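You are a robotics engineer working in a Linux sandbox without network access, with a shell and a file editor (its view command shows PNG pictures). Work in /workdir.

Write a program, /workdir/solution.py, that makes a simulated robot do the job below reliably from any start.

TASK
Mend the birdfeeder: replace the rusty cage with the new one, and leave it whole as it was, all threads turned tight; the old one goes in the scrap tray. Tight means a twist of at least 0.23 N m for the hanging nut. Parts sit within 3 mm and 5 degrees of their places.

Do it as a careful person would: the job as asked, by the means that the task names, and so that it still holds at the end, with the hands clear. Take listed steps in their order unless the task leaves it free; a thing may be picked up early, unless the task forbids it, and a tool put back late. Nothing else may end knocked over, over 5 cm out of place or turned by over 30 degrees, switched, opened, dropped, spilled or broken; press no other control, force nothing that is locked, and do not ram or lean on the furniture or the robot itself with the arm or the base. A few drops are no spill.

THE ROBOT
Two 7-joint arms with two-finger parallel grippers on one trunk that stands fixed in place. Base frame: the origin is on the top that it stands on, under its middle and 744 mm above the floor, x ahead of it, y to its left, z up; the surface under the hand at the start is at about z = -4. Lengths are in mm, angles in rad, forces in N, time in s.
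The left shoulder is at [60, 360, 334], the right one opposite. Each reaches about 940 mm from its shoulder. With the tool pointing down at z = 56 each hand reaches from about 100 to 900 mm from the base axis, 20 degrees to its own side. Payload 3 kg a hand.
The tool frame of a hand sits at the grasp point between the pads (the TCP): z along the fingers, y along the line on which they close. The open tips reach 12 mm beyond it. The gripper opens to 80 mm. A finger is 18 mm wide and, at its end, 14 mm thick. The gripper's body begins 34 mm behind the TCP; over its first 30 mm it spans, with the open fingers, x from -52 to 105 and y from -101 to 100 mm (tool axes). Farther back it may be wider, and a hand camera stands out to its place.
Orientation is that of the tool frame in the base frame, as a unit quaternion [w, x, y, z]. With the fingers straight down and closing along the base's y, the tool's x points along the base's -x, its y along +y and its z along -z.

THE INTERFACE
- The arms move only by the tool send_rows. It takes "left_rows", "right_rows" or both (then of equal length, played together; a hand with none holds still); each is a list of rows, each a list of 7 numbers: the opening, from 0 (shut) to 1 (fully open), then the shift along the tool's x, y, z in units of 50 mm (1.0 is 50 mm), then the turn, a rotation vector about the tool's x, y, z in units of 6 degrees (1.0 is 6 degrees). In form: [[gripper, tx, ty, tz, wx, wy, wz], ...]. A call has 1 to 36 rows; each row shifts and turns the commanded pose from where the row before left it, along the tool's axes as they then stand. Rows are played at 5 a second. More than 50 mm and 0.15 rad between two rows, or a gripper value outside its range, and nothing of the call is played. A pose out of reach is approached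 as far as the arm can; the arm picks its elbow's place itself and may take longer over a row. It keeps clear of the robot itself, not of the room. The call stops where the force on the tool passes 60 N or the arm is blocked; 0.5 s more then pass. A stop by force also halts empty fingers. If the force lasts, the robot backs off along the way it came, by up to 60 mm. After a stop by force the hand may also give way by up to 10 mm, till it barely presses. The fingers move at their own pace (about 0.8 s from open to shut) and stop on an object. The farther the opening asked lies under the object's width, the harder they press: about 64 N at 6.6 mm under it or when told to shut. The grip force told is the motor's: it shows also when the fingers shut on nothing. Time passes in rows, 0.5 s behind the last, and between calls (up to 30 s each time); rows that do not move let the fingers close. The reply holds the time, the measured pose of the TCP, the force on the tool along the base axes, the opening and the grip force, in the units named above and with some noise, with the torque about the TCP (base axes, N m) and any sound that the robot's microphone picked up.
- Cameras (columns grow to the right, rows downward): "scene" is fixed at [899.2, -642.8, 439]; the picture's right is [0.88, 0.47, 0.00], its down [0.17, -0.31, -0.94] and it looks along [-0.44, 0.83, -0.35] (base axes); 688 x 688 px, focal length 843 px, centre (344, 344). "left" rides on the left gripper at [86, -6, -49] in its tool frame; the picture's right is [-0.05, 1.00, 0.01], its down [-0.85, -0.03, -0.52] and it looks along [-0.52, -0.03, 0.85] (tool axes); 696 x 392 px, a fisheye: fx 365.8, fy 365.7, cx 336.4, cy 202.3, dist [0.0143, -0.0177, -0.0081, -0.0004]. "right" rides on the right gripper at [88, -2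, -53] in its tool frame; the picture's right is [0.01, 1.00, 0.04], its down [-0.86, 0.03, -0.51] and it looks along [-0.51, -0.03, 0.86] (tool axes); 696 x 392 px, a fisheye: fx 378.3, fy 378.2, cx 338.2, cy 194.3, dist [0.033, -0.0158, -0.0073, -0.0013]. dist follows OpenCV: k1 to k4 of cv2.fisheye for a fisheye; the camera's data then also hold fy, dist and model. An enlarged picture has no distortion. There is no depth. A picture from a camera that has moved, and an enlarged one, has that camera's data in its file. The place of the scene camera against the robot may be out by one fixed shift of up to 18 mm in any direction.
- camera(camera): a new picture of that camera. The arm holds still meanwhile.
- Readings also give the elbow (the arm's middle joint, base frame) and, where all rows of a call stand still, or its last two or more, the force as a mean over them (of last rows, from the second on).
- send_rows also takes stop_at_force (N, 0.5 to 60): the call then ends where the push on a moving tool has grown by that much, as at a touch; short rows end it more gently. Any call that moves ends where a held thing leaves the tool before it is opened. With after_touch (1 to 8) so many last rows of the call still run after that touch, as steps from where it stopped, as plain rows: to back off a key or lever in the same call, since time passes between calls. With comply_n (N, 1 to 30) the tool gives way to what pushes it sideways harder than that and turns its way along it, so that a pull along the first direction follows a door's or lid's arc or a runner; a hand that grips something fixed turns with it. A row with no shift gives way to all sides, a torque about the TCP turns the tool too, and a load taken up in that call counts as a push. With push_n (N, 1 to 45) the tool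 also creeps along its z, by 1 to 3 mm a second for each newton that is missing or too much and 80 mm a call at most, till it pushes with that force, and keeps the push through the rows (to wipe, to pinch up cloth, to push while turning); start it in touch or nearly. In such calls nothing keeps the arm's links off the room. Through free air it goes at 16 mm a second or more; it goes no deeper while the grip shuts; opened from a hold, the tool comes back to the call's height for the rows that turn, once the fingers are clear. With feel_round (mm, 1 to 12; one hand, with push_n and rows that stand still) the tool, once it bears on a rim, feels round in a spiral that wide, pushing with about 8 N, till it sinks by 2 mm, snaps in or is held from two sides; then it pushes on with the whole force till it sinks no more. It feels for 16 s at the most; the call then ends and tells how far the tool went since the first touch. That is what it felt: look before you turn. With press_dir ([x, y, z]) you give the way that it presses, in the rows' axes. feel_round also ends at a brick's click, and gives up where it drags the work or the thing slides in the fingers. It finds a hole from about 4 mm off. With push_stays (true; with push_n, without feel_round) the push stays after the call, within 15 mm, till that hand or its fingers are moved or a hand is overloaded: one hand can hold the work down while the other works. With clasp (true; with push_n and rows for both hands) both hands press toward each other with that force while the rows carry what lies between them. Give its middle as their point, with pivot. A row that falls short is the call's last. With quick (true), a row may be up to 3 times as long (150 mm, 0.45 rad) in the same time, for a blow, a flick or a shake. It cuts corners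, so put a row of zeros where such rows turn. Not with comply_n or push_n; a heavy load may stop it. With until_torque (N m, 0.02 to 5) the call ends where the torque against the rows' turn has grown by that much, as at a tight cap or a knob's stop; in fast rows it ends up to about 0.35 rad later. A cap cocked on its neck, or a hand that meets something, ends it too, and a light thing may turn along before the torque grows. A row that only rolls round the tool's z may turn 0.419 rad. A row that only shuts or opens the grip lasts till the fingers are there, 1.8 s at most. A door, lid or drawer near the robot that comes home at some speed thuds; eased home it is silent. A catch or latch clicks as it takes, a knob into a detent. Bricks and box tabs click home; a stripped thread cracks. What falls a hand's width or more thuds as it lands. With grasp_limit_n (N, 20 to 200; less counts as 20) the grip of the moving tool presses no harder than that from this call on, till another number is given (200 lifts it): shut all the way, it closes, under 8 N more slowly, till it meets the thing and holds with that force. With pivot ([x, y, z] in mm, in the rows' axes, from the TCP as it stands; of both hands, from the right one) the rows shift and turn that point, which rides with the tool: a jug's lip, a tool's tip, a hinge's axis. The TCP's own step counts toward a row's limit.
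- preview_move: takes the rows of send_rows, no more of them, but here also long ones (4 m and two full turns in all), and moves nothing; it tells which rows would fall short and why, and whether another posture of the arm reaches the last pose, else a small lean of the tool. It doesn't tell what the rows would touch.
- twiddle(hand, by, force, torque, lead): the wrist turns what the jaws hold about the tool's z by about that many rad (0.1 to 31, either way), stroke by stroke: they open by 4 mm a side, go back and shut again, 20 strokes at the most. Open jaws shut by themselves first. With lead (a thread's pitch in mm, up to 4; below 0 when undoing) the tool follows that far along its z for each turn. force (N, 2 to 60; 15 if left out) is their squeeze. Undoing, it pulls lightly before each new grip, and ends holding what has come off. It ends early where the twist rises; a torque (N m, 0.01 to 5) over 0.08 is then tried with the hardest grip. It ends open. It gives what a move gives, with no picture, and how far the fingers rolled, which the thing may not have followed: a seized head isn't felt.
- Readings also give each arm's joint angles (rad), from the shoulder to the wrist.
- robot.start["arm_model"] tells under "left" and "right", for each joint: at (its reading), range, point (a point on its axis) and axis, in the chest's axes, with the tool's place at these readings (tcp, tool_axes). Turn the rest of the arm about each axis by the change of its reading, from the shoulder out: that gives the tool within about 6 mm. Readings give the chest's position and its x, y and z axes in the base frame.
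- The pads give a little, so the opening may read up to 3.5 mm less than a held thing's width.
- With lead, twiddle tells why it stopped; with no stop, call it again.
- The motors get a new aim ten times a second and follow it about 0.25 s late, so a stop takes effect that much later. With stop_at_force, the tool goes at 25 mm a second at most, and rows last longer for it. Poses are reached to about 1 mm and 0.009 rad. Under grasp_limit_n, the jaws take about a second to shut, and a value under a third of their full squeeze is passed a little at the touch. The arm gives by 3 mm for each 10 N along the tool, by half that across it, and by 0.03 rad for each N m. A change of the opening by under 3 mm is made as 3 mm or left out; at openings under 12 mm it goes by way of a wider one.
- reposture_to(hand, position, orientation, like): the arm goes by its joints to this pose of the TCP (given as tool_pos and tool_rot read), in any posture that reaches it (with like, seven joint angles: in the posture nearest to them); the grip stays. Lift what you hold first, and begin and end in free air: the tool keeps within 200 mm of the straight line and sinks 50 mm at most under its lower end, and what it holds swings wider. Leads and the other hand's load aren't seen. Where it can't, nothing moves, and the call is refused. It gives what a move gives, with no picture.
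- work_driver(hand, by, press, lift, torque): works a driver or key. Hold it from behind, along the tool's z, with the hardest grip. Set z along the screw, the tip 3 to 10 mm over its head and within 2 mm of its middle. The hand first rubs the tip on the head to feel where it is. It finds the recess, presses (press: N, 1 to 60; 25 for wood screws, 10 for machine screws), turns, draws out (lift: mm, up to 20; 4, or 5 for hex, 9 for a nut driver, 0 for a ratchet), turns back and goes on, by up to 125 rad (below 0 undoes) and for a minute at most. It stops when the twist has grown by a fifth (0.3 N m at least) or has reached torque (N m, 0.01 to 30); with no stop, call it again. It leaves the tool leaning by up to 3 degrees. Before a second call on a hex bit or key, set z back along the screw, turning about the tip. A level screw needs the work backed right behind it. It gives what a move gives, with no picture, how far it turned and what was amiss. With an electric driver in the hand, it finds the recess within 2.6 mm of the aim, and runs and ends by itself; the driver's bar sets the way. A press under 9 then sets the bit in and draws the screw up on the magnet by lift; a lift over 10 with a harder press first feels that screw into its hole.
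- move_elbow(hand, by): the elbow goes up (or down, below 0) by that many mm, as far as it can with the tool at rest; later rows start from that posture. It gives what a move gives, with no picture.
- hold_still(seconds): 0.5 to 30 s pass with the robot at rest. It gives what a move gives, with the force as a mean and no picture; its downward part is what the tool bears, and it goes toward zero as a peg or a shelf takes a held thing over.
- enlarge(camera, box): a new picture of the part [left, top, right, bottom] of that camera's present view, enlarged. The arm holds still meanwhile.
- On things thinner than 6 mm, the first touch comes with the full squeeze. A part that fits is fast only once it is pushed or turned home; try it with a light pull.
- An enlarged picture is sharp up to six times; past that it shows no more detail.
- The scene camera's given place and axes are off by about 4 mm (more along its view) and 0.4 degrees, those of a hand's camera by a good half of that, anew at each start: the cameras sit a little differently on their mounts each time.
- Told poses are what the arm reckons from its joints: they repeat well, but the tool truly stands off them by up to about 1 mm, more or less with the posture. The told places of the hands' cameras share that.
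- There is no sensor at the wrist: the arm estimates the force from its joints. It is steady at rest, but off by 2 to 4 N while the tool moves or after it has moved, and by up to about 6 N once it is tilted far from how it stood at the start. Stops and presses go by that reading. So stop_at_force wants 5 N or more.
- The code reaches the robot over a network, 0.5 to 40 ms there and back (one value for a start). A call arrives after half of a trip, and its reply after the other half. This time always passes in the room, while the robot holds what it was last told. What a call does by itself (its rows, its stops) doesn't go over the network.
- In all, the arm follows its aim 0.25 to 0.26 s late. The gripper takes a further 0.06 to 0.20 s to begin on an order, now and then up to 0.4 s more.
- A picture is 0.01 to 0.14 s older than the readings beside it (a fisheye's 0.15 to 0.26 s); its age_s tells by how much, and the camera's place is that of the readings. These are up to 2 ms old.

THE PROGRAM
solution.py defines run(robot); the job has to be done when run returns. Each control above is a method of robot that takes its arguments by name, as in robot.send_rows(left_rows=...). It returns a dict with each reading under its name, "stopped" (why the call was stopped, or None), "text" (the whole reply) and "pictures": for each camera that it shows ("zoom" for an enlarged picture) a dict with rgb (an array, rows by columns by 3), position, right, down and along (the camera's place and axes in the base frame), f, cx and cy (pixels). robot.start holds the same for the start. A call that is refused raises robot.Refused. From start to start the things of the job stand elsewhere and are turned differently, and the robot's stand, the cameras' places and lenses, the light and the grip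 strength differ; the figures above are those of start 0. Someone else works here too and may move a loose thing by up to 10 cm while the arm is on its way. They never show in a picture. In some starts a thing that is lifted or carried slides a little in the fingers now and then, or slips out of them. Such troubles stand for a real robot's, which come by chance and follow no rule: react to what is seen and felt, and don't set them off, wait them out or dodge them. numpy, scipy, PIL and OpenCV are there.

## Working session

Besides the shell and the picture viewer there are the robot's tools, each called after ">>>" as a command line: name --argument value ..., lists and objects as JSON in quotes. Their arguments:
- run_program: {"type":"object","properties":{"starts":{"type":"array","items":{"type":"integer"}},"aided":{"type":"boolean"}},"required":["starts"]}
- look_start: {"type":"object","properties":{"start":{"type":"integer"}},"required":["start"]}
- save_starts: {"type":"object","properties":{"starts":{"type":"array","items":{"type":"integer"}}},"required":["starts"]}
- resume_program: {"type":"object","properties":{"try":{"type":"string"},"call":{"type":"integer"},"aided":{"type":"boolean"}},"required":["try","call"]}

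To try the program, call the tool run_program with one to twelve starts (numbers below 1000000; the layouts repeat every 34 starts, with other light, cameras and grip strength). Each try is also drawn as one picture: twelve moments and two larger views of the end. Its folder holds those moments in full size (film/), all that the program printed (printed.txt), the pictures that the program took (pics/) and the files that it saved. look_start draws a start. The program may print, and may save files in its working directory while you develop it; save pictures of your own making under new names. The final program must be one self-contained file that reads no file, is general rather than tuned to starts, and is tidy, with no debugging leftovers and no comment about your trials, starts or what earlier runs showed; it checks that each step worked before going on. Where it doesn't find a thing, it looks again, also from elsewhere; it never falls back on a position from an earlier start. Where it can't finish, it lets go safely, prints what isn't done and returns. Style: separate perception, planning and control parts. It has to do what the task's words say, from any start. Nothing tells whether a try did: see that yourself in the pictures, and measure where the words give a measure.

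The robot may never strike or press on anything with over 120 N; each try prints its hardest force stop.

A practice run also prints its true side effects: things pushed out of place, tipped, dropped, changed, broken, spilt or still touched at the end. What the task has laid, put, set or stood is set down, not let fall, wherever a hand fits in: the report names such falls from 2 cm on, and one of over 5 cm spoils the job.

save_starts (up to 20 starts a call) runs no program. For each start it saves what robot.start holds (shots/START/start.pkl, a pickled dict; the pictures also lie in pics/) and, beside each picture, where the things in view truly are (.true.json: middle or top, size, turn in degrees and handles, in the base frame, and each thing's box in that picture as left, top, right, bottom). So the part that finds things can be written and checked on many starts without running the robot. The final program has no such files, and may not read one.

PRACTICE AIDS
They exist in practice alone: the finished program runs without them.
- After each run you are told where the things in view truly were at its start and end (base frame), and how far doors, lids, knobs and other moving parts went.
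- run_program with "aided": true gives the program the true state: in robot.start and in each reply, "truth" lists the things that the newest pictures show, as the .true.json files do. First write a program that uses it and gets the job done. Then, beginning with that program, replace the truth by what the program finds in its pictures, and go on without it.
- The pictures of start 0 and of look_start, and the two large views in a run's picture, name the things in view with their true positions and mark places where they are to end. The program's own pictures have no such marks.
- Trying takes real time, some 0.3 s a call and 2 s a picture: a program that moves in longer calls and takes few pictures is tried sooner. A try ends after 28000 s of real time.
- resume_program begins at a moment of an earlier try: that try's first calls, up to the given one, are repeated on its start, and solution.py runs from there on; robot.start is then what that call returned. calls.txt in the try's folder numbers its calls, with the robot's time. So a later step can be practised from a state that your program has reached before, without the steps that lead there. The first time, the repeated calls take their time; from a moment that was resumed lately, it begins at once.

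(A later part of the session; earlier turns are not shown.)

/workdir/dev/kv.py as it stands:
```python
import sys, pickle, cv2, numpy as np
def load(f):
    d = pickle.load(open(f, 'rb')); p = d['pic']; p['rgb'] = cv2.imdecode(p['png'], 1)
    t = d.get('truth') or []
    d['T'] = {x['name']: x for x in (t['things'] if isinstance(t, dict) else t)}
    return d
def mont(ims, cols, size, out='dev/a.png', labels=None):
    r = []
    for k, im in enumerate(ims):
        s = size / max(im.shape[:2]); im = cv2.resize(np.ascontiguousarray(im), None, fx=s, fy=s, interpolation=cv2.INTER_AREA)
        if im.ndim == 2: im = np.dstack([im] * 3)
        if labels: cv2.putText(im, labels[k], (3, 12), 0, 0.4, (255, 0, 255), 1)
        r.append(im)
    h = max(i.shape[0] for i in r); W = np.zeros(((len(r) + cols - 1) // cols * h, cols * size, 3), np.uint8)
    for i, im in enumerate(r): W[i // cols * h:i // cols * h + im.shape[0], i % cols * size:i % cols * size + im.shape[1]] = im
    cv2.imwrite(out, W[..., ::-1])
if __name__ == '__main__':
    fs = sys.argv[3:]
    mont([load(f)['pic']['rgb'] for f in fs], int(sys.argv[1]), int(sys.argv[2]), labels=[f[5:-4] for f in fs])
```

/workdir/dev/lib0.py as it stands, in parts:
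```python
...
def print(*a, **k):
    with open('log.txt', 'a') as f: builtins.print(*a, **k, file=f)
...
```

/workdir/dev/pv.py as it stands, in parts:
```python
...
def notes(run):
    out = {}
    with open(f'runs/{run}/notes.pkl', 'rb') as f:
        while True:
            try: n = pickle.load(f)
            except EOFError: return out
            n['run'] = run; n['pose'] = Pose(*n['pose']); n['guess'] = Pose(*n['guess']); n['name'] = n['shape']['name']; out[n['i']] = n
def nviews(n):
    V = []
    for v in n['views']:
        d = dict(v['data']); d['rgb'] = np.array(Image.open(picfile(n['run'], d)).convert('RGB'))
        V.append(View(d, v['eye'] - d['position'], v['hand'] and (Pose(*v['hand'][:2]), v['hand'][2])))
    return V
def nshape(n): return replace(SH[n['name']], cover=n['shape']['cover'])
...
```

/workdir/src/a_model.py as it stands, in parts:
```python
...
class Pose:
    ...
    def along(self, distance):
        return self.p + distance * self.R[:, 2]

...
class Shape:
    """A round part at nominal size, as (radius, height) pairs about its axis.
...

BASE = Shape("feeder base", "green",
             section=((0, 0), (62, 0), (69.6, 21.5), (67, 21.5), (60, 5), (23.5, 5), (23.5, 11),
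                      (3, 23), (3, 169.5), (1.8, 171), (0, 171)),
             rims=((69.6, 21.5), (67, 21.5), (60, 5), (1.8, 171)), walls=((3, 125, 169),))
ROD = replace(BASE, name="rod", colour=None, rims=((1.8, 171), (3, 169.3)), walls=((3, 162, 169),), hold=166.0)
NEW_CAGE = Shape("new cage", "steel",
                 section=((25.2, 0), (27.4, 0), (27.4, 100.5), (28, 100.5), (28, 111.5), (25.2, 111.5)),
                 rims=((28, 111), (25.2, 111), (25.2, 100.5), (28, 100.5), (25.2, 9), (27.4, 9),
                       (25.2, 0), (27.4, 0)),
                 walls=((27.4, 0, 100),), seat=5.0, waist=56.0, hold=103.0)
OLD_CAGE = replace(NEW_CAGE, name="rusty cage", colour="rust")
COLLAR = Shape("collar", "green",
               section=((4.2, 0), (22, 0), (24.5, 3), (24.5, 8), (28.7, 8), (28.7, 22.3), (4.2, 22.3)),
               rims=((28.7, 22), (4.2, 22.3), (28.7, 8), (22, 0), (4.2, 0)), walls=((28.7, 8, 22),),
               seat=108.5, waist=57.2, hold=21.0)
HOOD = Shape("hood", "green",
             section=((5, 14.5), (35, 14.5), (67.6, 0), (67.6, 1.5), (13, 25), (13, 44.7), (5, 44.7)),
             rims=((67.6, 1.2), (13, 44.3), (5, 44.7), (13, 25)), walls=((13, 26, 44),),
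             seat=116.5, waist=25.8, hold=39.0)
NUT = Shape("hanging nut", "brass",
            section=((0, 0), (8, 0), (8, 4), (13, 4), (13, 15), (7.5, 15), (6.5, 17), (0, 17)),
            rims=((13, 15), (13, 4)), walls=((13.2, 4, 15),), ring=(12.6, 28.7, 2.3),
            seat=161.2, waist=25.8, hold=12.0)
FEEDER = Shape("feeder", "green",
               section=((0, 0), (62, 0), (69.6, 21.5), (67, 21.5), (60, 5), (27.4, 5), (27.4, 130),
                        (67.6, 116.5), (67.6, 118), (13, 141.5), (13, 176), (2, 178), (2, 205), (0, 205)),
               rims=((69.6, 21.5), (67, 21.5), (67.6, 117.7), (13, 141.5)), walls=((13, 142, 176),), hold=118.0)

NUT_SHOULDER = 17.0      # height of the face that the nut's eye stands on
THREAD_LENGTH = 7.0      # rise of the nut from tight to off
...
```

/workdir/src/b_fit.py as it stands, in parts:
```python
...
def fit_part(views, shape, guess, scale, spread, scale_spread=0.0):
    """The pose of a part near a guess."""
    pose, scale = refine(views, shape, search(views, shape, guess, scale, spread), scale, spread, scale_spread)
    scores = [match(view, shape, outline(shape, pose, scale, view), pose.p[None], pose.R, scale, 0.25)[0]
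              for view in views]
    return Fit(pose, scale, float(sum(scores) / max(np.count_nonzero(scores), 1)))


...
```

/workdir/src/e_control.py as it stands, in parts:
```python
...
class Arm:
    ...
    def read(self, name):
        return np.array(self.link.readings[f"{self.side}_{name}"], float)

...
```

```bash
cd /workdir && cat src/f_job.py
```

```text
# ======================================================================================
# The job
# ======================================================================================

GOOD_FIT = 0.45
LOOK_DOWN = tool_axes(np.pi, 0.58)
OVERVIEWS = [{"left": (540, 290, 410), "right": (540, -130, 410)},
             {"left": (640, 150, 400), "right": (600, -300, 400)},
             {"left": (560, 420, 400), "right": (450, -20, 400)}]
ASIDE = {"left": (520, 450, 410), "right": (520, -330, 410)}


class Workbench:
    """What is known of the things on the board, and the looks that keep it up to date."""

    def __init__(self, robot):
        link = Link(robot)
        self.arms = {side: Arm(link, side) for side in ("left", "right")}
        self.shoulders = {side: arm.shoulder for side, arm in self.arms.items()}
        self.stack = [BASE, OLD_CAGE, COLLAR, HOOD, NUT]      # the parts that are together
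        self.poses = {}
        self.scale = self.floor = self.tray = self.board = None

    def known_points(self, without=None):
        points = [pose.place(part.hull(self.scale)) for part, pose in self.poses.items() if part is not without]
        if self.tray is not None:
            points += [np.linspace(a, b, 14) for a, b in zip(np.linspace(*self.tray[:2], 14),
                                                             np.linspace(*self.tray[:1:-1], 14))]
        return np.vstack(points)

    def ground(self, without=None):
        return self.board.plus(self.known_points(without))

    def seat(self, part):
        return at_height(self.poses[BASE].p, self.floor + self.scale * part.seat)

    def note(self, part, pose):
        if part in self.stack:
            for other in self.stack:
                old = self.poses[other]
                self.poses[other] = Pose(at_height(pose.p, old.p[2]), old.R)
        self.poses[part] = pose

    def note_feeder(self, point, scale):
        self.floor, self.scale = point[2], scale
        for part in self.stack:
            self.poses[part] = upright(point + scale * part.seat * UP)

    def travel(self, arm, goal, come_down=True):
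        """Goes up, across over everything, and down."""
        points = np.vstack([HAND, arm.hold.place(arm.held.hull(self.scale))]) if arm.held else HAND
        height = self.ground().cruise_height(arm.tool, goal, points) if self.board else goal.p[2]
        if apart(arm.tool.p, goal.p) < 15:
            height = min(height, max(arm.tool.p[2], goal.p[2]))
        arm.rise_to(height)
        arm.move(Pose(at_height(goal.p, max(height, goal.p[2])), goal.R))
        if come_down and height > goal.p[2] + 0.5:
            arm.move(goal, 25)

    def take_arm(self, side):
        """That arm, with the other one out of its way."""
        for other, arm in self.arms.items():
            if other != side and apart(arm.tool.p, ASIDE[other]) > 10:
                self.travel(arm, Pose(np.array(ASIDE[other], float), LOOK_DOWN))
        return self.arms[side]

    def overview(self, places):
        for side, arm in sorted(self.arms.items(), key=lambda item: -apart(item[1].tool.p, ASIDE[item[0]])):
            self.travel(arm, Pose(np.array(places[side], float), LOOK_DOWN))
        return [arm.picture() for arm in self.arms.values()]

    def survey(self):
        """Finds everything anew, from further places if need be."""
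        views = []
        for places in OVERVIEWS:
            views += self.overview(places)
            missing = self.find_things(views)
            if not missing:
                return
        raise Trouble(f"the {missing} is not to be seen")

    def find_things(self, views):
        """Updates the places from these views; returns the name of a thing that they don't show."""
        if not self.poses:
            fit = find_feeder(views, FEEDER)
            if fit is None or fit.quality < GOOD_FIT:
                return FEEDER.name
            self.note_feeder(fit.pose.p, fit.scale)
        else:
            shape = FEEDER if HOOD in self.stack else BASE.among(self.stack)
            pose = self.find_again(views, shape, self.poses[BASE], grid_distance(self.poses[BASE].p) < 200)
            if pose is None:
                return FEEDER.name
            self.note(BASE, pose)
        self.tray = find_tray(views, self.floor)
        if self.tray is None:
            return "scrap tray"
        bare = bare_board(views, self.floor, self.poses[BASE].p)
        if not bare.any():
            return "board"
        region = ndimage.binary_dilation(bare, disc(80)) & (grid_distance(self.poses[BASE].p) > 30)
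        for part in (NEW_CAGE, OLD_CAGE, HOOD, COLLAR, NUT):
            if part not in self.stack and all(arm.held is not part for arm in self.arms.values()):
                pose = self.find_again(views, part, self.poses.get(part), region)
                if pose is None:
                    return part.name
                self.poses[part] = pose
        self.board = Ground.surveyed(self.floor, bare, self.known_points())
        return None

    def find_again(self, views, shape, last, region):
        if last is not None:
            fit = fit_part(views, shape, last, self.scale, likely(3, 2, yaw=0.1))
            if fit.quality > GOOD_FIT and apart(fit.pose.p, last.p) < 8:
                return last
        rests = [upright(self.floor * UP, yaw) for yaw in (np.arange(4) * np.pi / 4 if shape.ring else [0])]
        fit = find_part(views, shape, rests, self.scale, region)
        return fit.pose if fit and fit.quality > GOOD_FIT else None

    def measure(self, arm, part, spread):
        """The pose of a part from a close-up of where it should be."""
        guess = self.poses[part]
        view = arm.close_up(guess.place(part.hull(self.scale)), 12)
        fit = fit_part([view], part.among(self.stack) if part in self.stack else part, guess, self.scale, spread)
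        if fit.quality < GOOD_FIT:
            raise Trouble(f"the {part.name} is not where it was")
        self.note(part, fit.pose)
        return fit.pose

    def sight(self, arm, part, axes, yaw=0.15):
        """Goes over a part with open fingers and measures its pose."""
        top = self.poses[part].along(self.scale * part.height)
        self.travel(arm, Pose(top + UP * (25 + 40 * np.hypot(*axes[:2, 2])), axes))
        return self.measure(arm, part, likely(5, 3, yaw=yaw))

    def calibrate_cameras(self):
        """Measures the parts' size and how the cameras sit, by looking at the feeder from all sides."""
        arm = self.take_arm("right")
        azimuth = GRIP_AZIMUTHS["right"][0]
        self.sight(arm, NUT, tool_axes(azimuth, GRIP_TILT), yaw=1.0)
        top, sightings = self.poses[NUT].along(self.scale * NUT.height), []
        brim = replace(HOOD, rims=HOOD.rims[:1], walls=()).among(self.stack)
        looks = [(azimuth, GRIP_TILT, -70), (azimuth, GRIP_TILT, 70)]
        looks += [(angle, 0, 0) for angle in np.linspace(*STROKE_SPAN, 3)]
        for angle, tilt, aside in looks:
            axes = tool_axes(angle, tilt)
            self.travel(arm, Pose(top + 30 * UP + aside * axes[:, 1], axes))
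            view = arm.close_up(np.vstack([self.poses[part].place(part.hull(self.scale)) for part in (HOOD, NUT)]), 8)
            fits = [fit_part([view], shape, self.poses[part], self.scale, likely(6, 4, yaw=0.1))
                    for shape, part in ((brim, HOOD), (NUT, NUT))]
            if min(fit.quality for fit in fits) < GOOD_FIT:
                raise Trouble("the feeder is not where it was")
            sightings.append((view, [fit.pose.p for fit in fits]))
        offset, factor, (hood, nut), miss = calibrate(sightings)
        if miss > 1.5:
            raise Trouble("the views of the feeder do not agree")
        arm.camera_offset = arm.camera_offset + offset
        self.note_feeder(hood - factor * self.scale * HOOD.seat * UP, factor * self.scale)
        self.poses[NUT] = Pose(nut, fits[1].pose.R)
        arm = self.take_arm("left")
        axes = tool_axes(GRIP_AZIMUTHS["left"][0], GRIP_TILT)
        self.travel(arm, Pose(top + 40 * UP, axes))
        fit = fit_part([arm.close_up(self.poses[HOOD].place(HOOD.hull(self.scale)), 10)],
                       brim, self.poses[HOOD], self.scale, likely(4, 4))
        if fit.quality < GOOD_FIT or np.linalg.norm(fit.pose.p - hood) > 12:
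            raise Trouble("the feeder is not where it was")
        arm.camera_offset = arm.camera_offset + (hood - fit.pose.p) @ axes


class Job:
    def __init__(self, robot):
        self.bench = Workbench(robot)

    # Carrying parts

    def pick(self, part, side, axes):
        """Takes a part and lifts it clear; returns the arm."""
        bench, scale = self.bench, self.bench.scale
        arm = bench.take_arm(side)
        arm.jaws(min(1.0, (scale * part.waist + 28) / 80))
        pose = bench.sight(arm, part, axes)
        if part.ring:
            axes = tool_axes(stroke_azimuth(pose, arm.tool.azimuth))
        grip = grip_pose(part, pose, scale, axes)
        arm.move(Pose(at_height(grip.p, arm.tool.p[2]), axes))
        if arm.feel_to(grip):
            raise Trouble(f"the hand met something on its way to the {part.name}")
        if apart(bench.measure(arm, part, likely(2, 1, yaw=0.05)).p, pose.p) > 3:
            raise Trouble(f"the {part.name} has been moved")
        arm.jaws(0.0)
        if abs(arm.width - scale * part.waist + 1) > 4:
            raise Trouble(f"the fingers did not close on the {part.name}")
        arm.held, arm.hold = part, arm.tool.inverse() @ bench.poses.pop(part)
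        lift = 25.0
        if part in bench.stack:
            bench.stack.remove(part)
            lift = bench.floor + scale * BASE.height + 15 - pose.p[2]
        arm.rise_to(arm.tool.p[2] + 10, 2.5)
        arm.rise_to(grip.p[2] + lift, 12)
        self.check_hold(arm)
        return arm

    def check_hold(self, arm):
        """Measures how the part sits in the fingers."""
        part, scale, guess = arm.held, self.bench.scale, arm.tool @ arm.hold
        view = arm.close_up(guess.place(part.hull(scale)), 10)
        fit = max((fit_part([view], part, guess, scale, likely_in_grip(arm.tool, slide, swivel))
                   for slide, swivel in ((2, 0.04), (5, 0.15))), key=lambda fit: fit.quality)
        if fit.quality < GOOD_FIT:
            raise Trouble(f"the {part.name} does not show in the fingers")
        arm.hold = arm.tool.inverse() @ fit.pose

    def lower(self, arm, axes, point, entry):
        """Lowers the held part from the entry height till it bears; returns how far above the point."""
        self.bench.travel(arm, placing_pose(axes, arm.hold, at_height(point, entry + 15)))
        self.check_hold(arm)
        goal = placing_pose(arm.tool.R, arm.hold, point)
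        arm.move(goal.moved(UP * (entry - point[2] + 8)), 10)
        if not arm.feel_to(goal.moved(UP * (entry - point[2] - 6)), 1.5, 6) and entry > point[2] + 20:
            arm.feel_to(goal.moved(12 * UP), 4, 8)
        for _ in range(2):
            if arm.tool.p[2] > goal.p[2] + 0.7:
                arm.feel_to(goal.moved(-6 * UP), 1.0, 6)
        return arm.tool.p[2] - goal.p[2]

    def let_go(self, arm):
        part = arm.held
        self.bench.poses[part] = upright((arm.tool @ arm.hold).p, (arm.tool @ arm.hold).yaw)
        arm.jaws(min(1.0, (arm.width + 24) / 80))
        arm.rise_to(arm.tool.p[2] + 55, 15)
        return self.bench.measure(arm, part, likely(2, 2, 0.03, 0.1))

    def set_down(self, arm, axes, point):
        if self.lower(arm, axes, point, point[2]) > 4:
            raise Trouble(f"the {arm.held.name} met something above its place")
        self.let_go(arm)

    def park(self, part, later):
        bench = self.bench
        bench.survey()
        ground = bench.ground().plus(at_height(bench.tray.mean(0), bench.floor + TRAY_FLOOR) + OLD_CAGE.hull(bench.scale))
        spot = plan_parking(ground, bench.shoulders, [part, *later], bench.scale, bench.poses[BASE].p)
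        if spot is None:
            raise Trouble(f"there is no room for the {part.name}")
        axes = next(axes for side, axes in grip_choices(part, bench.poses[part]) if side == spot.side)
        self.set_down(self.pick(part, spot.side, axes), spot.axes, spot.point)

    def scrap(self, part):
        bench = self.bench
        axes = tool_axes(GRIP_AZIMUTHS["right"][0], GRIP_TILT)
        arm = self.pick(part, "right", axes)
        bench.travel(arm, peek_pose(arm.tool, arm.mount, arm.shoulder, bench.tray.mean(0), 170), come_down=False)
        tray = find_tray([arm.picture()], bench.floor)
        if tray is None:
            raise Trouble("the scrap tray is not where it was")
        bench.tray = tray
        self.set_down(arm, axes, at_height(tray.mean(0), bench.floor + TRAY_FLOOR))

    def find_rod(self, arm):
        """The rod's tip, seen past the held part."""
        bench = self.bench
        tip = bench.poses[BASE].along(bench.scale * BASE.height)
        if arm.held is NUT:
            bench.travel(arm, placing_pose(tool_axes(STROKE_SPAN[1]), arm.hold, tip + 25 * UP))
            hood = bench.measure(arm, HOOD, likely(5, 2))
            guess = upright(hood.p - bench.scale * HOOD.seat * UP)
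            view = arm.close_up(guess.along(bench.scale * BASE.height)[None], 15)
            fit = fit_part([view], ROD.among(bench.stack), guess, bench.scale, likely(1.2, 0.2))
            if fit.quality < 0.3:
                raise Trouble("the rod's tip does not show")
            bench.poses[BASE] = fit.pose
        else:
            above = placing_pose(tool_axes(GRIP_AZIMUTHS[arm.side][0], GRIP_TILT), arm.hold, tip + 20 * UP)
            bench.travel(arm, peek_pose(above, arm.mount, arm.shoulder, tip, 125), come_down=False)
            bench.measure(arm, BASE, likely(5, 1))
        return bench.poses[BASE].along(bench.scale * BASE.height)

    def fit_on(self, part):
        bench = self.bench
        arm = self.pick(part, *choose_grip(bench.ground(part), bench.shoulders, part, bench.poses[part], bench.scale))
        tip = self.find_rod(arm)
        seat = bench.seat(part) + (THREAD_LENGTH * UP if part is NUT else 0)
        if self.lower(arm, arm.tool.R, seat, tip[2] - bench.scale * part.section[0][1]) > 2:
            raise Trouble(f"the {part.name} does not go down to its seat")
        if part is NUT:
            with arm.pressing(8):
                arm.play(arm.roll_rows(np.pi, 0.3), push_n=8)
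        bench.stack.append(part)
        self.let_go(arm)

    # Turning the nut

    def grip_eye(self, azimuth):
        """Grips the nut's eye with the wrist near that azimuth; returns the nut's height over its seat."""
        bench = self.bench
        arm = bench.take_arm("right")
        arm.jaws(0.55)
        azimuth = stroke_azimuth(bench.poses[NUT], azimuth)
        if apart(arm.tool.p, bench.poses[NUT].p) < 10:
            arm.rise_to(bench.poses[NUT].p[2] + bench.scale * NUT.height + 25, 20)
            arm.play(arm.roll_rows(arm.tool.azimuth - azimuth))
        nut = bench.sight(arm, NUT, tool_axes(azimuth))
        grip = Pose(nut.along(bench.scale * NUT_SHOULDER + FINGER_TIP + 1), tool_axes(stroke_azimuth(nut, azimuth)))
        if arm.feel_to(grip) and arm.tool.p[2] > grip.p[2] + 3:
            raise Trouble("the hand met something on its way to the nut's eye")
        arm.jaws(0.0)
        if not 2 < arm.width < 9:
            raise Trouble("the fingers did not close on the nut's eye")
        return nut.p[2] - bench.seat(NUT)[2]

    def release_eye(self, arm):
        arm.jaws(0.55)
        self.bench.poses[NUT] = upright(self.bench.poses[NUT].p, arm.tool.azimuth)

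    def undo_nut(self):
        arm, gaps = self.bench.arms["right"], []
        while sum(gap > THREAD_LENGTH - 1.5 for gap in gaps) < 5:
            if len(gaps) > 26:
                raise Trouble("the hanging nut does not come up its thread")
            gaps.append(self.grip_eye(STROKE_SPAN[0] + 0.9))
            force = 45 if len(gaps) < 3 or gaps[-1] < 1 else 10
            with arm.pressing(force):
                arm.play(arm.roll_rows(arm.tool.azimuth - STROKE_SPAN[1], 0.2 if force > 10 else 0.4), push_n=force)
            self.release_eye(arm)

    def tighten_nut(self):
        arm, torques = self.bench.arms["right"], []
        for _ in range(26):
            gap = self.grip_eye(STROKE_SPAN[1] - 0.9)
            if gap > 1.7:
                with arm.pressing(10):
                    arm.play(arm.roll_rows(arm.tool.azimuth - STROKE_SPAN[0]), push_n=10)
            else:
                with arm.pressing(45):
                    while arm.tool.azimuth > STROKE_SPAN[0] and not is_tight(torques):
                        arm.play(arm.roll_rows(0.12), push_n=45)
                        torques.append(arm.read("wrist_torque")[2])
            self.release_eye(arm)
            if is_tight(torques):
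                arm.rise_to(arm.tool.p[2] + 45, 10)
                return
        raise Trouble("the hanging nut does not get tight")

    def run(self):
        bench = self.bench
        bench.survey()
        bench.calibrate_cameras()
        self.undo_nut()
        self.park(NUT, [HOOD, COLLAR])
        self.park(HOOD, [COLLAR])
        self.park(COLLAR, [])
        self.scrap(OLD_CAGE)
        for part in (NEW_CAGE, COLLAR, HOOD, NUT):
            bench.survey()
            self.fit_on(part)
        self.tighten_nut()
        bench.survey()


def is_tight(torques):
    """Whether the wrist's noisy readings show a twist well over what the nut needs."""
    return len(torques) >= 2 and min(torques[-2:]) > 0.5 or len(torques) >= 10 and np.mean(torques[-10:]) > 0.38


def run(robot):
    Job(robot).run()
```

```bash
cd /workdir && cat dev/pv.py dev/nv.py dev/mont.py; ls runs; ls runs/012 runs/012/* | head -60; nproc
```

```text
import sys, glob, json, time
sys.path.insert(0, 'dev')
from kv import *
from PIL import Image
for f in sorted(glob.glob('src/[a-z]_*.py')): exec(open(f).read())
np.set_printoptions(precision=2, suppress=True, linewidth=170)
TN = {'feeder base': BASE, 'new cage': NEW_CAGE, 'rusty cage': OLD_CAGE, 'green collar': COLLAR, 'green hood': HOOD, 'hanging nut': NUT}
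def tool_of(d):
    c = d['cam']; w, x, y, z = d['read'][c + '_tool_rot']
    return Pose(np.array(d['read'][c + '_tool_pos']), Rotation.from_quat([x, y, z, w]).as_matrix())
def kview(f):
    d = load(f); c = d['cam']
    v = View(d['pic'], d.get('shift', 0.0), None if c == 'scene' else (tool_of(d), d['read'][c + '_grip_width'])); v.T = d['T']; v.d = d
    return v
def pview(f):
    p = json.load(open(f[:-4] + '.json')); p['rgb'] = np.array(Image.open(f).convert('RGB')); return View(p)
def tpose(T, n): t = T[n]; return upright([*t['centre'][:2], t['foot_top_z'][0]], np.radians(t['yaw']))
def draw(v, items, im=None):
    im = v.data['rgb'].copy() if im is None else im
    for shape, pose, s in items:
        P, _ = outline(shape, pose, s, v)
        for u in v.project(pose.p + s * P @ pose.R.T): cv2.circle(im, (int(u[0] * 16), int(u[1] * 16)), 24, (255, 0, 255), -1, cv2.LINE_AA, 4)
    return im
SH = {s.name: s for s in (BASE, ROD, NEW_CAGE, OLD_CAGE, COLLAR, HOOD, NUT, FEEDER)}
def notes(run):
    out = {}
    with open(f'runs/{run}/notes.pkl', 'rb') as f:
        while True:
            try: n = pickle.load(f)
            except EOFError: return out
            n['run'] = run; n['pose'] = Pose(*n['pose']); n['guess'] = Pose(*n['guess']); n['name'] = n['shape']['name']; out[n['i']] = n
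def nviews(n):
    V = []
    for v in n['views']:
        d = dict(v['data']); d['rgb'] = np.array(Image.open(picfile(n['run'], d)).convert('RGB'))
        V.append(View(d, v['eye'] - d['position'], v['hand'] and (Pose(*v['hand'][:2]), v['hand'][2])))
    return V
def nshape(n): return replace(SH[n['name']], cover=n['shape']['cover'])
_PF = {}
def picfile(run, d):
    key = lambda p: (*np.round(p['position'], 1), round(p['cx'], 1), round(p['age_s'], 3))
    if run not in _PF: _PF[run] = {key(j): f[:-4] + 'png' for f in glob.glob(f'runs/{run}/pics/*.json') if 'age_s' in (j := json.load(open(f)))}
    return _PF[run][key(d)]
# usage: nv.py cols size run fit fit ... [run fit ...]
exec(open('dev/pv.py').read())
ims=[];L=[]
for a in sys.argv[3:]:
    if 'start' in a: N=notes(a); continue
    n=N[int(a)]
    for v in nviews(n): ims.append(draw(v,[(nshape(n),n['pose'],n['scale'])])); L.append(f"{n['run']} {a}")
mont(ims,int(sys.argv[1]),int(sys.argv[2]),labels=L)
import sys
from PIL import Image, ImageDraw
# usage: mont.py out cols size files...
out, cols, size, files = sys.argv[1], int(sys.argv[2]), int(sys.argv[3]), sys.argv[4:]
ims=[]
for f in files:
    im=Image.open(f).convert('RGB'); s=size/max(im.size); im=im.resize((int(im.width*s),int(im.height*s)),Image.LANCZOS)
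    ImageDraw.Draw(im).text((3,3),'/'.join(f.split('/')[-3::2]),fill=(255,0,255)); ims.append(im)
h=max(i.height for i in ims); rows=(len(ims)+cols-1)//cols
W=Image.new('RGB',(cols*size,rows*h))
for i,im in enumerate(ims): W.paste(im,((i%cols)*size,(i//cols)*h))
W.save(out)
002_start0
003_start1
004_start1
005_start1
006_start1
007_start1
008_start1
009_start1
010_start0
010_start10
010_start11
010_start13
010_start14
010_start2
010_start4
010_start8
011_start11
011_start13
011_start14
011_start2
012_start1
012_start14
012_start4
012_start8
2ls: cannot access 'runs/012': No such file or directory
ls: cannot access 'runs/012/*': No such file or directory
```

View /workdir/start0/pics/000_scene.png

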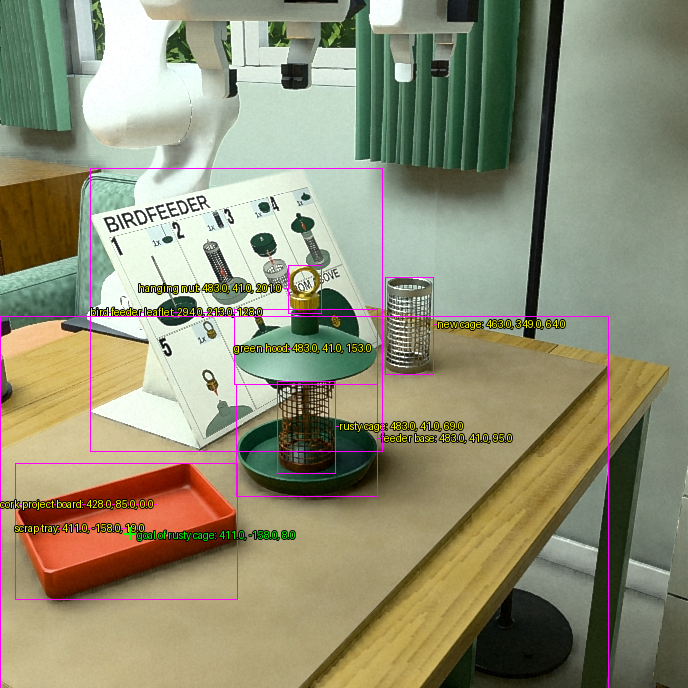

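```bash
cd /workdir && grep -n "" runs/012_start1/log.txt | tail -32 | cut -c1-200; cat dev/kv.py
```

```text
295:[516 690] ! fit_on Trouble('the hanging nut is not where it was')
296:[516 690] ! run Trouble('the hanging nut is not where it was')
297:[516 690] Traceback (most recent call last):
298:  File "solution.py", line 1280, in run
299:    try: _run(robot)
300:         ~~~~^^^^^^^
301:  File "solution.py", line 1218, in run
302:    Job(robot).run()
303:    ~~~~~~~~~~~~~~^^
304:  File "solution.py", line 1265, in g
305:    try: r = f(*a, **k)
306:             ~^^^^^^^^^
307:  File "solution.py", line 1207, in run
308:    self.fit_on(part)
309:    ~~~~~~~~~~~^^^^^^
310:  File "solution.py", line 1265, in g
311:    try: r = f(*a, **k)
312:             ~^^^^^^^^^
313:  File "solution.py", line 1141, in fit_on
314:    self.let_go(arm)
315:    ~~~~~~~~~~~^^^^^
316:  File "solution.py", line 1265, in g
317:    try: r = f(*a, **k)
318:             ~^^^^^^^^^
319:  File "solution.py", line 1083, in let_go
320:    return self.bench.measure(arm, part, likely(2, 2, 0.03, 0.1))
321:           ~~~~~~~~~~~~~~~~~~^^^^^^^^^^^^^^^^^^^^^^^^^^^^^^^^^^^^
322:  File "solution.py", line 978, in measure
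323:    raise Trouble(f"the {part.name} is not where it was")
324:<run_path>.Trouble: the hanging nut is not where it was
325:
326:[516 690] END cpu 32
import sys, pickle, cv2, numpy as np
def load(f):
    d = pickle.load(open(f, 'rb')); p = d['pic']; p['rgb'] = cv2.imdecode(p['png'], 1)
    t = d.get('truth') or []
    d['T'] = {x['name']: x for x in (t['things'] if isinstance(t, dict) else t)}
    return d
def mont(ims, cols, size, out='dev/a.png', labels=None):
    r = []
    for k, im in enumerate(ims):
        s = size / max(im.shape[:2]); im = cv2.resize(np.ascontiguousarray(im), None, fx=s, fy=s, interpolation=cv2.INTER_AREA)
        if im.ndim == 2: im = np.dstack([im] * 3)
        if labels: cv2.putText(im, labels[k], (3, 12), 0, 0.4, (255, 0, 255), 1)
        r.append(im)
    h = max(i.shape[0] for i in r); W = np.zeros(((len(r) + cols - 1) // cols * h, cols * size, 3), np.uint8)
    for i, im in enumerate(r): W[i // cols * h:i // cols * h + im.shape[0], i % cols * size:i % cols * size + im.shape[1]] = im
    cv2.imwrite(out, W[..., ::-1])
if __name__ == '__main__':
    fs = sys.argv[3:]
    mont([load(f)['pic']['rgb'] for f in fs], int(sys.argv[1]), int(sys.argv[2]), labels=[f[5:-4] for f in fs])
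```

```bash
cd /workdir && sed -n 268,295p runs/012_start1/log.txt | cut -c1-170; grep -n "check_hold" -A2 runs/012_start1/log.txt | grep fit | cut -c1-150
```

```text
[482 652]    fit117 feeder v2 [467.4  15.6   7.9] lean 0.0 q 0.88 err [ 0.4 -1.4  0.9] tilt 0
[482 652]    fit118 rusty cage v2 [ 416.7 -178.9   11.8] lean 0.1 q 0.72 err [ 0.7 -0.8  0.1] tilt 0
[482 652]    fit119 hanging nut v2 [ 569.2 -100.3    5.8] lean 1.4 q 0.78 err [ 0.1 -1.9 -1.8] tilt 0 yaw -3 by 149.0
[482 652] > fit_on hanging nut
[482 652] > pick hanging nut
[488 660]    fit120 hanging nut v1 [568.5 -98.3   7.4] lean 1.4 q 1.12 err [-0.5  0.2 -0.2] tilt 0 yaw -1 by 149.0
[492 665]    fit121 hanging nut v1 [568.2 -96.6   6.9] lean 1.4 q 1.06 err [-0.8  1.9 -0.7] tilt 0 yaw 2 by 149.0
[495 669] > check_hold
[497 670]    fit122 hanging nut v1 [568.9 -94.3  30.4] lean 1.5 q 1.05 err [-0.6  4.3 -3.2] tilt 0 yaw 1 by 149.0
[497 670]    fit123 hanging nut v1 [569.  -90.7  26.3] lean 3.9 q 1.08 err [-0.3  9.8 -7.3] tilt 0 yaw 1 by 149.0
[497 670] > find_rod
[501 675]    truth hanging nut [569.0, -99.0, 56.0] -> [476.0, 13.0, 235.0] tilt 4
[501 675]    fit124 hood v1 [467.6  16.5 127.7] lean 0.8 q 0.84 err [-0.2 -0.3  0.6] tilt 0
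[503 676]    fit125 rod v1 [468.1  16.5   8.1] lean 0.0 q 0.66 err [ 1.1 -0.5  1.1] tilt 0
[503 676] > lower
[505 677] > check_hold
[507 678]    fit126 hanging nut v1 [466.1  16.6 196.3] lean 2.3 q 1.03 err [-11.8   4.   -8.3] tilt 4 yaw 4 by 149.0
[507 678]    fit127 hanging nut v1 [465.5  17.  195.7] lean 3.3 q 1.03 err [-12.7   4.3  -8.9] tilt 4 yaw 2 by 149.0
[509 681] < lower -3.39
[512 687] > let_go
[513 688]    text ['heard: thud']
[516 690]    truth feeder base [467.0, 17.0, 95.0] -> [483.0, 20.0, 95.0] tilt 0
[516 690]    truth new cage [468.0, 17.0, 70.0] -> [484.0, 20.0, 70.0] tilt 0
[516 690]    truth green hood [468.0, 17.0, 150.0] -> [483.0, 20.0, 150.0] tilt 0
[516 690]    truth hanging nut [477.0, 13.0, 227.0] -> [444.0, -93.0, 30.0] tilt 0
[516 690]    fit128 hanging nut v1 [478.7   9.8 167.2] lean 2.2 q 0.12 err [ 34.7 103.7 159.6] tilt 0 yaw -74 by 141.0
[516 690] ! let_go Trouble('the hanging nut is not where it was')
[516 690] ! fit_on Trouble('the hanging nut is not where it was')
123-[254 373]    fit45 hanging nut v1 [465.   20.8 200.1] lean 0.6 q 1.02 err [0.1 1.  0.5] tilt 0 yaw 2 by 149.0
124-[254 373]    fit46 hanging nut v1 [465.4  20.8 199.7] lean 0.5 q 1.01 err [0.6 0.8 0.1] tilt 0 yaw 5 by 149.0
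129-[259 381]    fit47 hanging nut v1 [568.1 -95.4  23.5] lean 0.7 q 1.01 err [-0.6  0.7 -0.1] tilt 1 yaw 2 by 149.0
145-[287 415]    fit55 hood v1 [464.9  20.7 199. ] lean 0.3 q 0.86 err [-0.2 -0.2  1. ] tilt 0
146-[287 415]    fit56 hood v1 [464.9  20.7 199. ] lean 0.3 q 0.86 err [-0.2 -0.2  1. ] tilt 0
151-[292 421]    fit57 hood v1 [588.7 159.9  24. ] lean 0.1 q 0.89 err [-0.3  0.9  0.9] tilt 0
167-[321 455]    fit66 collar v1 [464.6  20.5 196.4] lean 0.7 q 0.88 err [-0.2  0.5 -3.2] tilt 1
168-[321 455]    fit67 collar v1 [464.8  21.5 195.5] lean 3.2 q 0.90 err [-0.   0.9 -4.1] tilt 1
173-[326 460]    fit68 collar v1 [ 597.2 -191.2   23.2] lean 0.5 q 0.91 err [ 0.3  0.7 -4.4] tilt 3
183-[347 486]    fit73 rusty cage v1 [465.1  18.9 198.2] lean 0.3 q 0.72 err [-0.6  0.1 -1.5] tilt 0
184-[347 486]    fit74 rusty cage v1 [465.1  19.  198.2] lean 0.3 q 0.72 err [-0.6  0.1 -1.4] tilt 0
190-[355 494]    fit75 rusty cage v1 [ 417.1 -180.3   26.9] lean 0.2 q 0.80 err [-0.  -0.3 -0.7] tilt 0
207-[382 527]    fit86 new cage v1 [529.1 272.2  31.1] lean 0.2 q 0.83 err [-1.   0.4 -0.6] tilt 0
208-[382 527]    fit87 new cage v1 [529.1 272.2  31. ] lean 0.2 q 0.83 err [-1.   0.4 -0.6] tilt 0
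215-[390 534]    fit89 new cage v1 [466.2  20.3 198.3] lean 0.3 q 0.84 err [-0.1  0.5 -1.4] tilt 0
231-[421 579]    fit99 collar v1 [ 597.7 -192.3   32.4] lean 1.3 q 0.91 err [-0.1 -0.4 -0.1] tilt 0
232-[421 579]    fit100 collar v1 [ 596.9 -191.5   31.8] lean 3.9 q 0.89 err [-0.6 -0.1 -0.8] tilt 0
239-[429 586]    fit102 collar v1 [466.2  19.8 196.7] lean 0.7 q 0.91 err [ 0.1 -0.3  0.1] tilt 1
254-[459 626]    fit111 hood v1 [587.8 159.5  33.7] lean 0.3 q 0.87 err [-0.3  0.5  0.7] tilt 0
255-[459 626]    fit112 hood v1 [587.8 159.5  33.7] lean 0.3 q 0.87 err [-0.3  0.5  0.7] tilt 0
262-[467 632]    fit114 hood v1 [466.7  17.3 182.8] lean 0.2 q 0.87 err [-0.2  0.4  0.8] tilt 0
276-[497 670]    fit122 hanging nut v1 [568.9 -94.3  30.4] lean 1.5 q 1.05 err [-0.6  4.3 -3.2] tilt 0 yaw 1 by 149.0
277-[497 670]    fit123 hanging nut v1 [569.  -90.7  26.3] lean 3.9 q 1.08 err [-0.3  9.8 -7.3] tilt 0 yaw 1 by 149.0
284-[507 678]    fit126 hanging nut v1 [466.1  16.6 196.3] lean 2.3 q 1.03 err [-11.8   4.   -8.3] tilt 4 yaw 4 by 149.0
285-[507 678]    fit127 hanging nut v1 [465.5  17.  195.7] lean 3.3 q 1.03 err [-12.7   4.3  -8.9] tilt 4 yaw 2 by 149.0
```

```bash
cd /workdir && python3 dev/nv.py 3 400 012_start1 120 121 122 124 125 126
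```

```text
(no output)
```

View /workdir/dev/a.png

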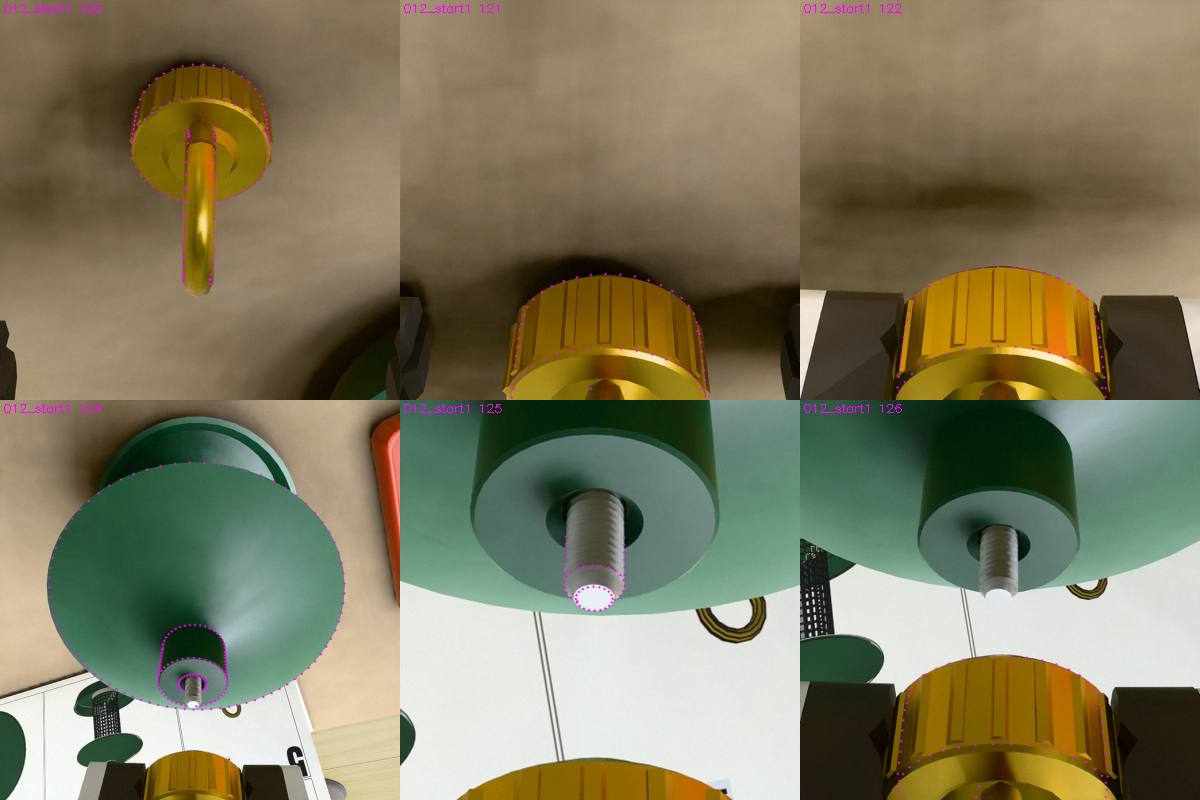

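```bash
cd /workdir && python3 - <<'P'
s=open('src/a_model.py').read()
a=s.index('BASE = Shape("feeder base"'); b=s.index('NUT_SHOULDER =')
s=s[:a]+'''BASE = Shape("feeder base", "green",
             section=((0, 0), (64, 0), (69.8, 21.8), (66.5, 22), (62, 5), (23.4, 5), (23.4, 10.8),
                      (3.1, 23), (3.1, 169.3), (2.1, 171.1), (0, 171.1)),
             rims=((69.8, 21.8), (66.5, 22), (23.4, 10.8), (2.1, 171.1)), walls=((3.1, 125, 169),))
ROD = replace(BASE, name="rod", colour=None, rims=((2.1, 171.1), (3.1, 169.3)), walls=((3.1, 162, 169),), hold=166.0)
NEW_CAGE = Shape("new cage", "steel",
                 section=((25.2, 0), (27.4, 0), (27.4, 100.2), (28, 100.2), (28, 110.8), (25.2, 110.8)),
                 rims=((28, 110.8), (25.1, 110.8), (25.1, 100.4), (28.1, 100.2), (25.1, 9.1), (27.7, 9.1),
                       (25.3, 0), (27.7, 0)),
                 walls=((27.4, 0, 100),), seat=5.0, waist=56.0, hold=103.0)
OLD_CAGE = replace(NEW_CAGE, name="rusty cage", colour="rust")
COLLAR = Shape("collar", "green",
               section=((4.6, 0), (22, 0), (24.5, 3), (24.5, 8), (28.5, 8), (28.5, 22.2), (4.6, 22.3)),
               rims=((28.5, 22.1), (4.6, 22.3), (28.4, 8), (22, 0), (4.6, 0)), walls=((28.6, 8, 22),),
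               seat=108.5, waist=57.2, hold=21.0)
HOOD = Shape("hood", "green",
             section=((5, 14.5), (35, 14.5), (68, 0), (68, 1.5), (13.1, 25.6), (13, 44.5), (5, 44.7)),
             rims=((68.1, 1.5), (12.8, 44.4), (5, 44.7), (13.1, 25.6)), walls=((13.25, 26, 44),),
             seat=116.6, waist=25.8, hold=39.0)
NUT = Shape("hanging nut", "brass",
            section=((0, 0), (8, 0), (8, 4.3), (13.1, 4.3), (13.1, 14.5), (12.6, 15.2), (7.3, 15.2), (6, 17.3), (0, 17.3)),
            rims=((12.63, 15.27), (13.15, 14.56), (13.1, 4.3), (7.3, 15.2), (6, 17.3)), walls=((13.3, 4.5, 14.5),),
            ring=(12.64, 28.5, 2.33), seat=161.35, waist=25.8, hold=12.0)
FEEDER = Shape("feeder", "green",
               section=((0, 0), (64, 0), (69.8, 21.8), (66.5, 22), (62, 5), (27.4, 5), (27.4, 130),
                        (68, 116.6), (68, 118.1), (13.1, 142.2), (13.1, 176), (2, 178), (2, 205), (0, 205)),
               rims=((69.8, 21.8), (66.5, 22), (68.1, 118.1), (13.1, 142.2)), walls=((13.2, 143, 176),), hold=118.0)

'''+s[b:]
open('src/a_model.py','w').write(s)
P
cat > dev/refit.py <<'P'
# usage: refit.py run name [first last]
exec(open('dev/pv.py').read())
NM={'feeder':'feeder base','rod':'feeder base','collar':'green collar','hood':'green hood'}
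def err(n,F,sh):
    t=n['views'][-1]['data'].get('T',{}).get(NM.get(sh.name,sh.name))
    return F.pose.along(F.scale*(BASE.height if sh.name=='feeder' else 44.5 if sh.ring else sh.height)/2)-t['centre']
if __name__=='__main__':
    N=notes(sys.argv[1])
    for i,n in N.items():
        if n['name'] in sys.argv[2].split(',') and len(n['views'])==1:
            sh=nshape(n); F=fit_part(nviews(n),sh,n['guess'],n['scale'],n['spread'])
            print(i,n['name'][:4],np.round(F.pose.p,1),f"{F.quality:.2f}",np.round(err(n,F,sh),1))
P
python3 dev/refit.py 012_start1 "hanging nut,collar"; grep "< calibrate" runs/012_start1/log.txt | cut -c1-300
```

```text
11 hang [541.1  56.3 176.2] 0.97 [1.1 0.3 3.1]
13 hang [540.5  56.  177. ] 0.74 [0.5 0.  3.9]
15 hang [540.8  55.5 174.3] 0.53 [ 0.8 -0.5  1.2]
17 hang [539.   57.3 175. ] 0.93 [-1.   1.3  1.9]
19 hang [538.9  55.1 174.2] 0.91 [-1.1 -0.9  1.1]
21 hang [542.   54.3 175.8] 0.83 [ 2.  -1.7  2.7]
23 hang [540.3  56.1 172.9] 1.11 [ 0.3  0.1 -0.2]
24 hang [538.2  63.5 173.2] 1.10 [0.2 0.5 0.1]
25 hang [527.8  56.7 174.2] 1.08 [-0.2  0.7  0.1]
26 hang [517.5  49.6 174.2] 1.09 [-0.5  0.6  0.1]
27 hang [508.   43.  174.8] 1.08 [-0.   0.  -0.3]
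28 hang [498.9  35.7 175.6] 1.02 [-0.1 -0.3  0.4]
29 hang [497.1  34.7 176.2] 1.08 [0.1 0.7 0.1]
30 hang [494.7  33.6 176.5] 1.10 [-0.3  0.6  0.4]
31 hang [491.4  32.3 177.3] 1.10 [0.4 0.3 0.1]
32 hang [490.4  29.6 177.8] 1.09 [0.4 0.6 0.7]
33 hang [488.3  28.6 178.2] 1.09 [0.3 0.6 0.1]
34 hang [485.4  27.5 178.8] 1.08 [ 0.4  0.5 -0.3]
35 hang [482.1  26.4 179.2] 1.09 [0.1 0.4 0.1]
36 hang [478.   25.7 179.7] 1.09 [ 0.   0.7 -0.4]
37 hang [475.9  24.5 179.9] 1.10 [-0.1  0.5 -0.2]
38 hang [474.2  23.  179.9] 1.09 [ 0.2  0.  -0.2]
39 hang [471.2  22.3 179.8] 1.09 [ 0.2  0.3 -0.4]
40 hang [467.7  22.2 179.6] 1.09 [ 0.7  0.2 -0.5]
43 hang [465.2  20.6 180. ] 1.08 [ 0.2  0.6 -0.1]
44 hang [466.   20.2 179.6] 1.03 [ 1.   0.2 -0.5]
45 hang [466.3  20.8 198.8] 0.99 [ 1.3  0.6 -0.3]
46 hang [466.4  20.6 198.7] 0.98 [ 1.5  0.5 -0.4]
47 hang [568.  -94.4  22.4] 0.98 [-0.6  1.7 -0.7]
48 hang [568.1 -93.9  22. ] 0.99 [-0.6  2.3 -1.1]
49 hang [568.4 -99.4   8.2] 1.04 [-0.7 -0.   1.1]
64 coll [466.1  20.7 118.3] 1.05 [ 0.1 -0.3 -0.3]
65 coll [466.1  21.  118.6] 0.98 [ 0.1 -0.   0.1]
66 coll [464.3  21.2 198.4] 0.96 [-0.3  0.8 -1.2]
67 coll [465.6  19.3 198.9] 0.91 [ 0.4 -0.1 -0.6]
68 coll [ 597.4 -191.8   26.3] 0.95 [ 0.3  0.5 -1.2]
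69 coll [ 597.4 -191.9   26.3] 0.94 [ 0.3  0.5 -1.3]
70 coll [ 597.6 -193.3    6.6] 1.13 [ 0.5 -0.9 -0.9]
97 coll [ 597.2 -192.2    6.5] 1.09 [ 0.4 -0.4 -1.1]
98 coll [ 597.1 -192.2    6.9] 0.98 [ 0.3 -0.3 -0.7]
99 coll [ 597.6 -191.9   31.7] 0.97 [-0.1 -0.1 -0.8]
100 coll [ 597.6 -191.9   31.7] 0.97 [-0.1 -0.1 -0.8]
102 coll [466.   20.  196.1] 1.00 [ 0.  -0.  -0.4]
103 coll [466.   20.  196.1] 1.00 [ 0.  -0.  -0.4]
104 coll [466.2  19.  118.7] 1.07 [-0.6  0.2  0.1]
120 hang [568.4 -98.    7.4] 1.05 [-0.6  0.4  0.3]
121 hang [568.5 -99.    8.7] 1.02 [-0.5 -0.6  1.6]
122 hang [568.5 -97.7  32.4] 0.97 [-0.5  1.4 -0.7]
123 hang [568.2 -97.3  32.1] 0.98 [-0.6  1.9 -1. ]
126 hang [472.9  14.5 201.9] 0.96 [-3.5  1.2 -2.2]
127 hang [472.   14.6 201.1] 0.93 [-4.8  1.6 -3.1]
128 hang [482.4  11.  166.3] 0.05 [ 38.1 105.6 159.2]
[32 37] < calibrate [-2.  -0.8  2.5] 0.9988 [540.1  55.7 128.3 540.1  56.  172.4] 0.22 {'name': 'feeder base', 'centre': [540.0, 56.0, 95.0], 'size': [144.0, 144.0, 175.0], 'yaw': 136.0, 'tilt': 0, 'foot_top_z': [8.0, 183.0]}
```

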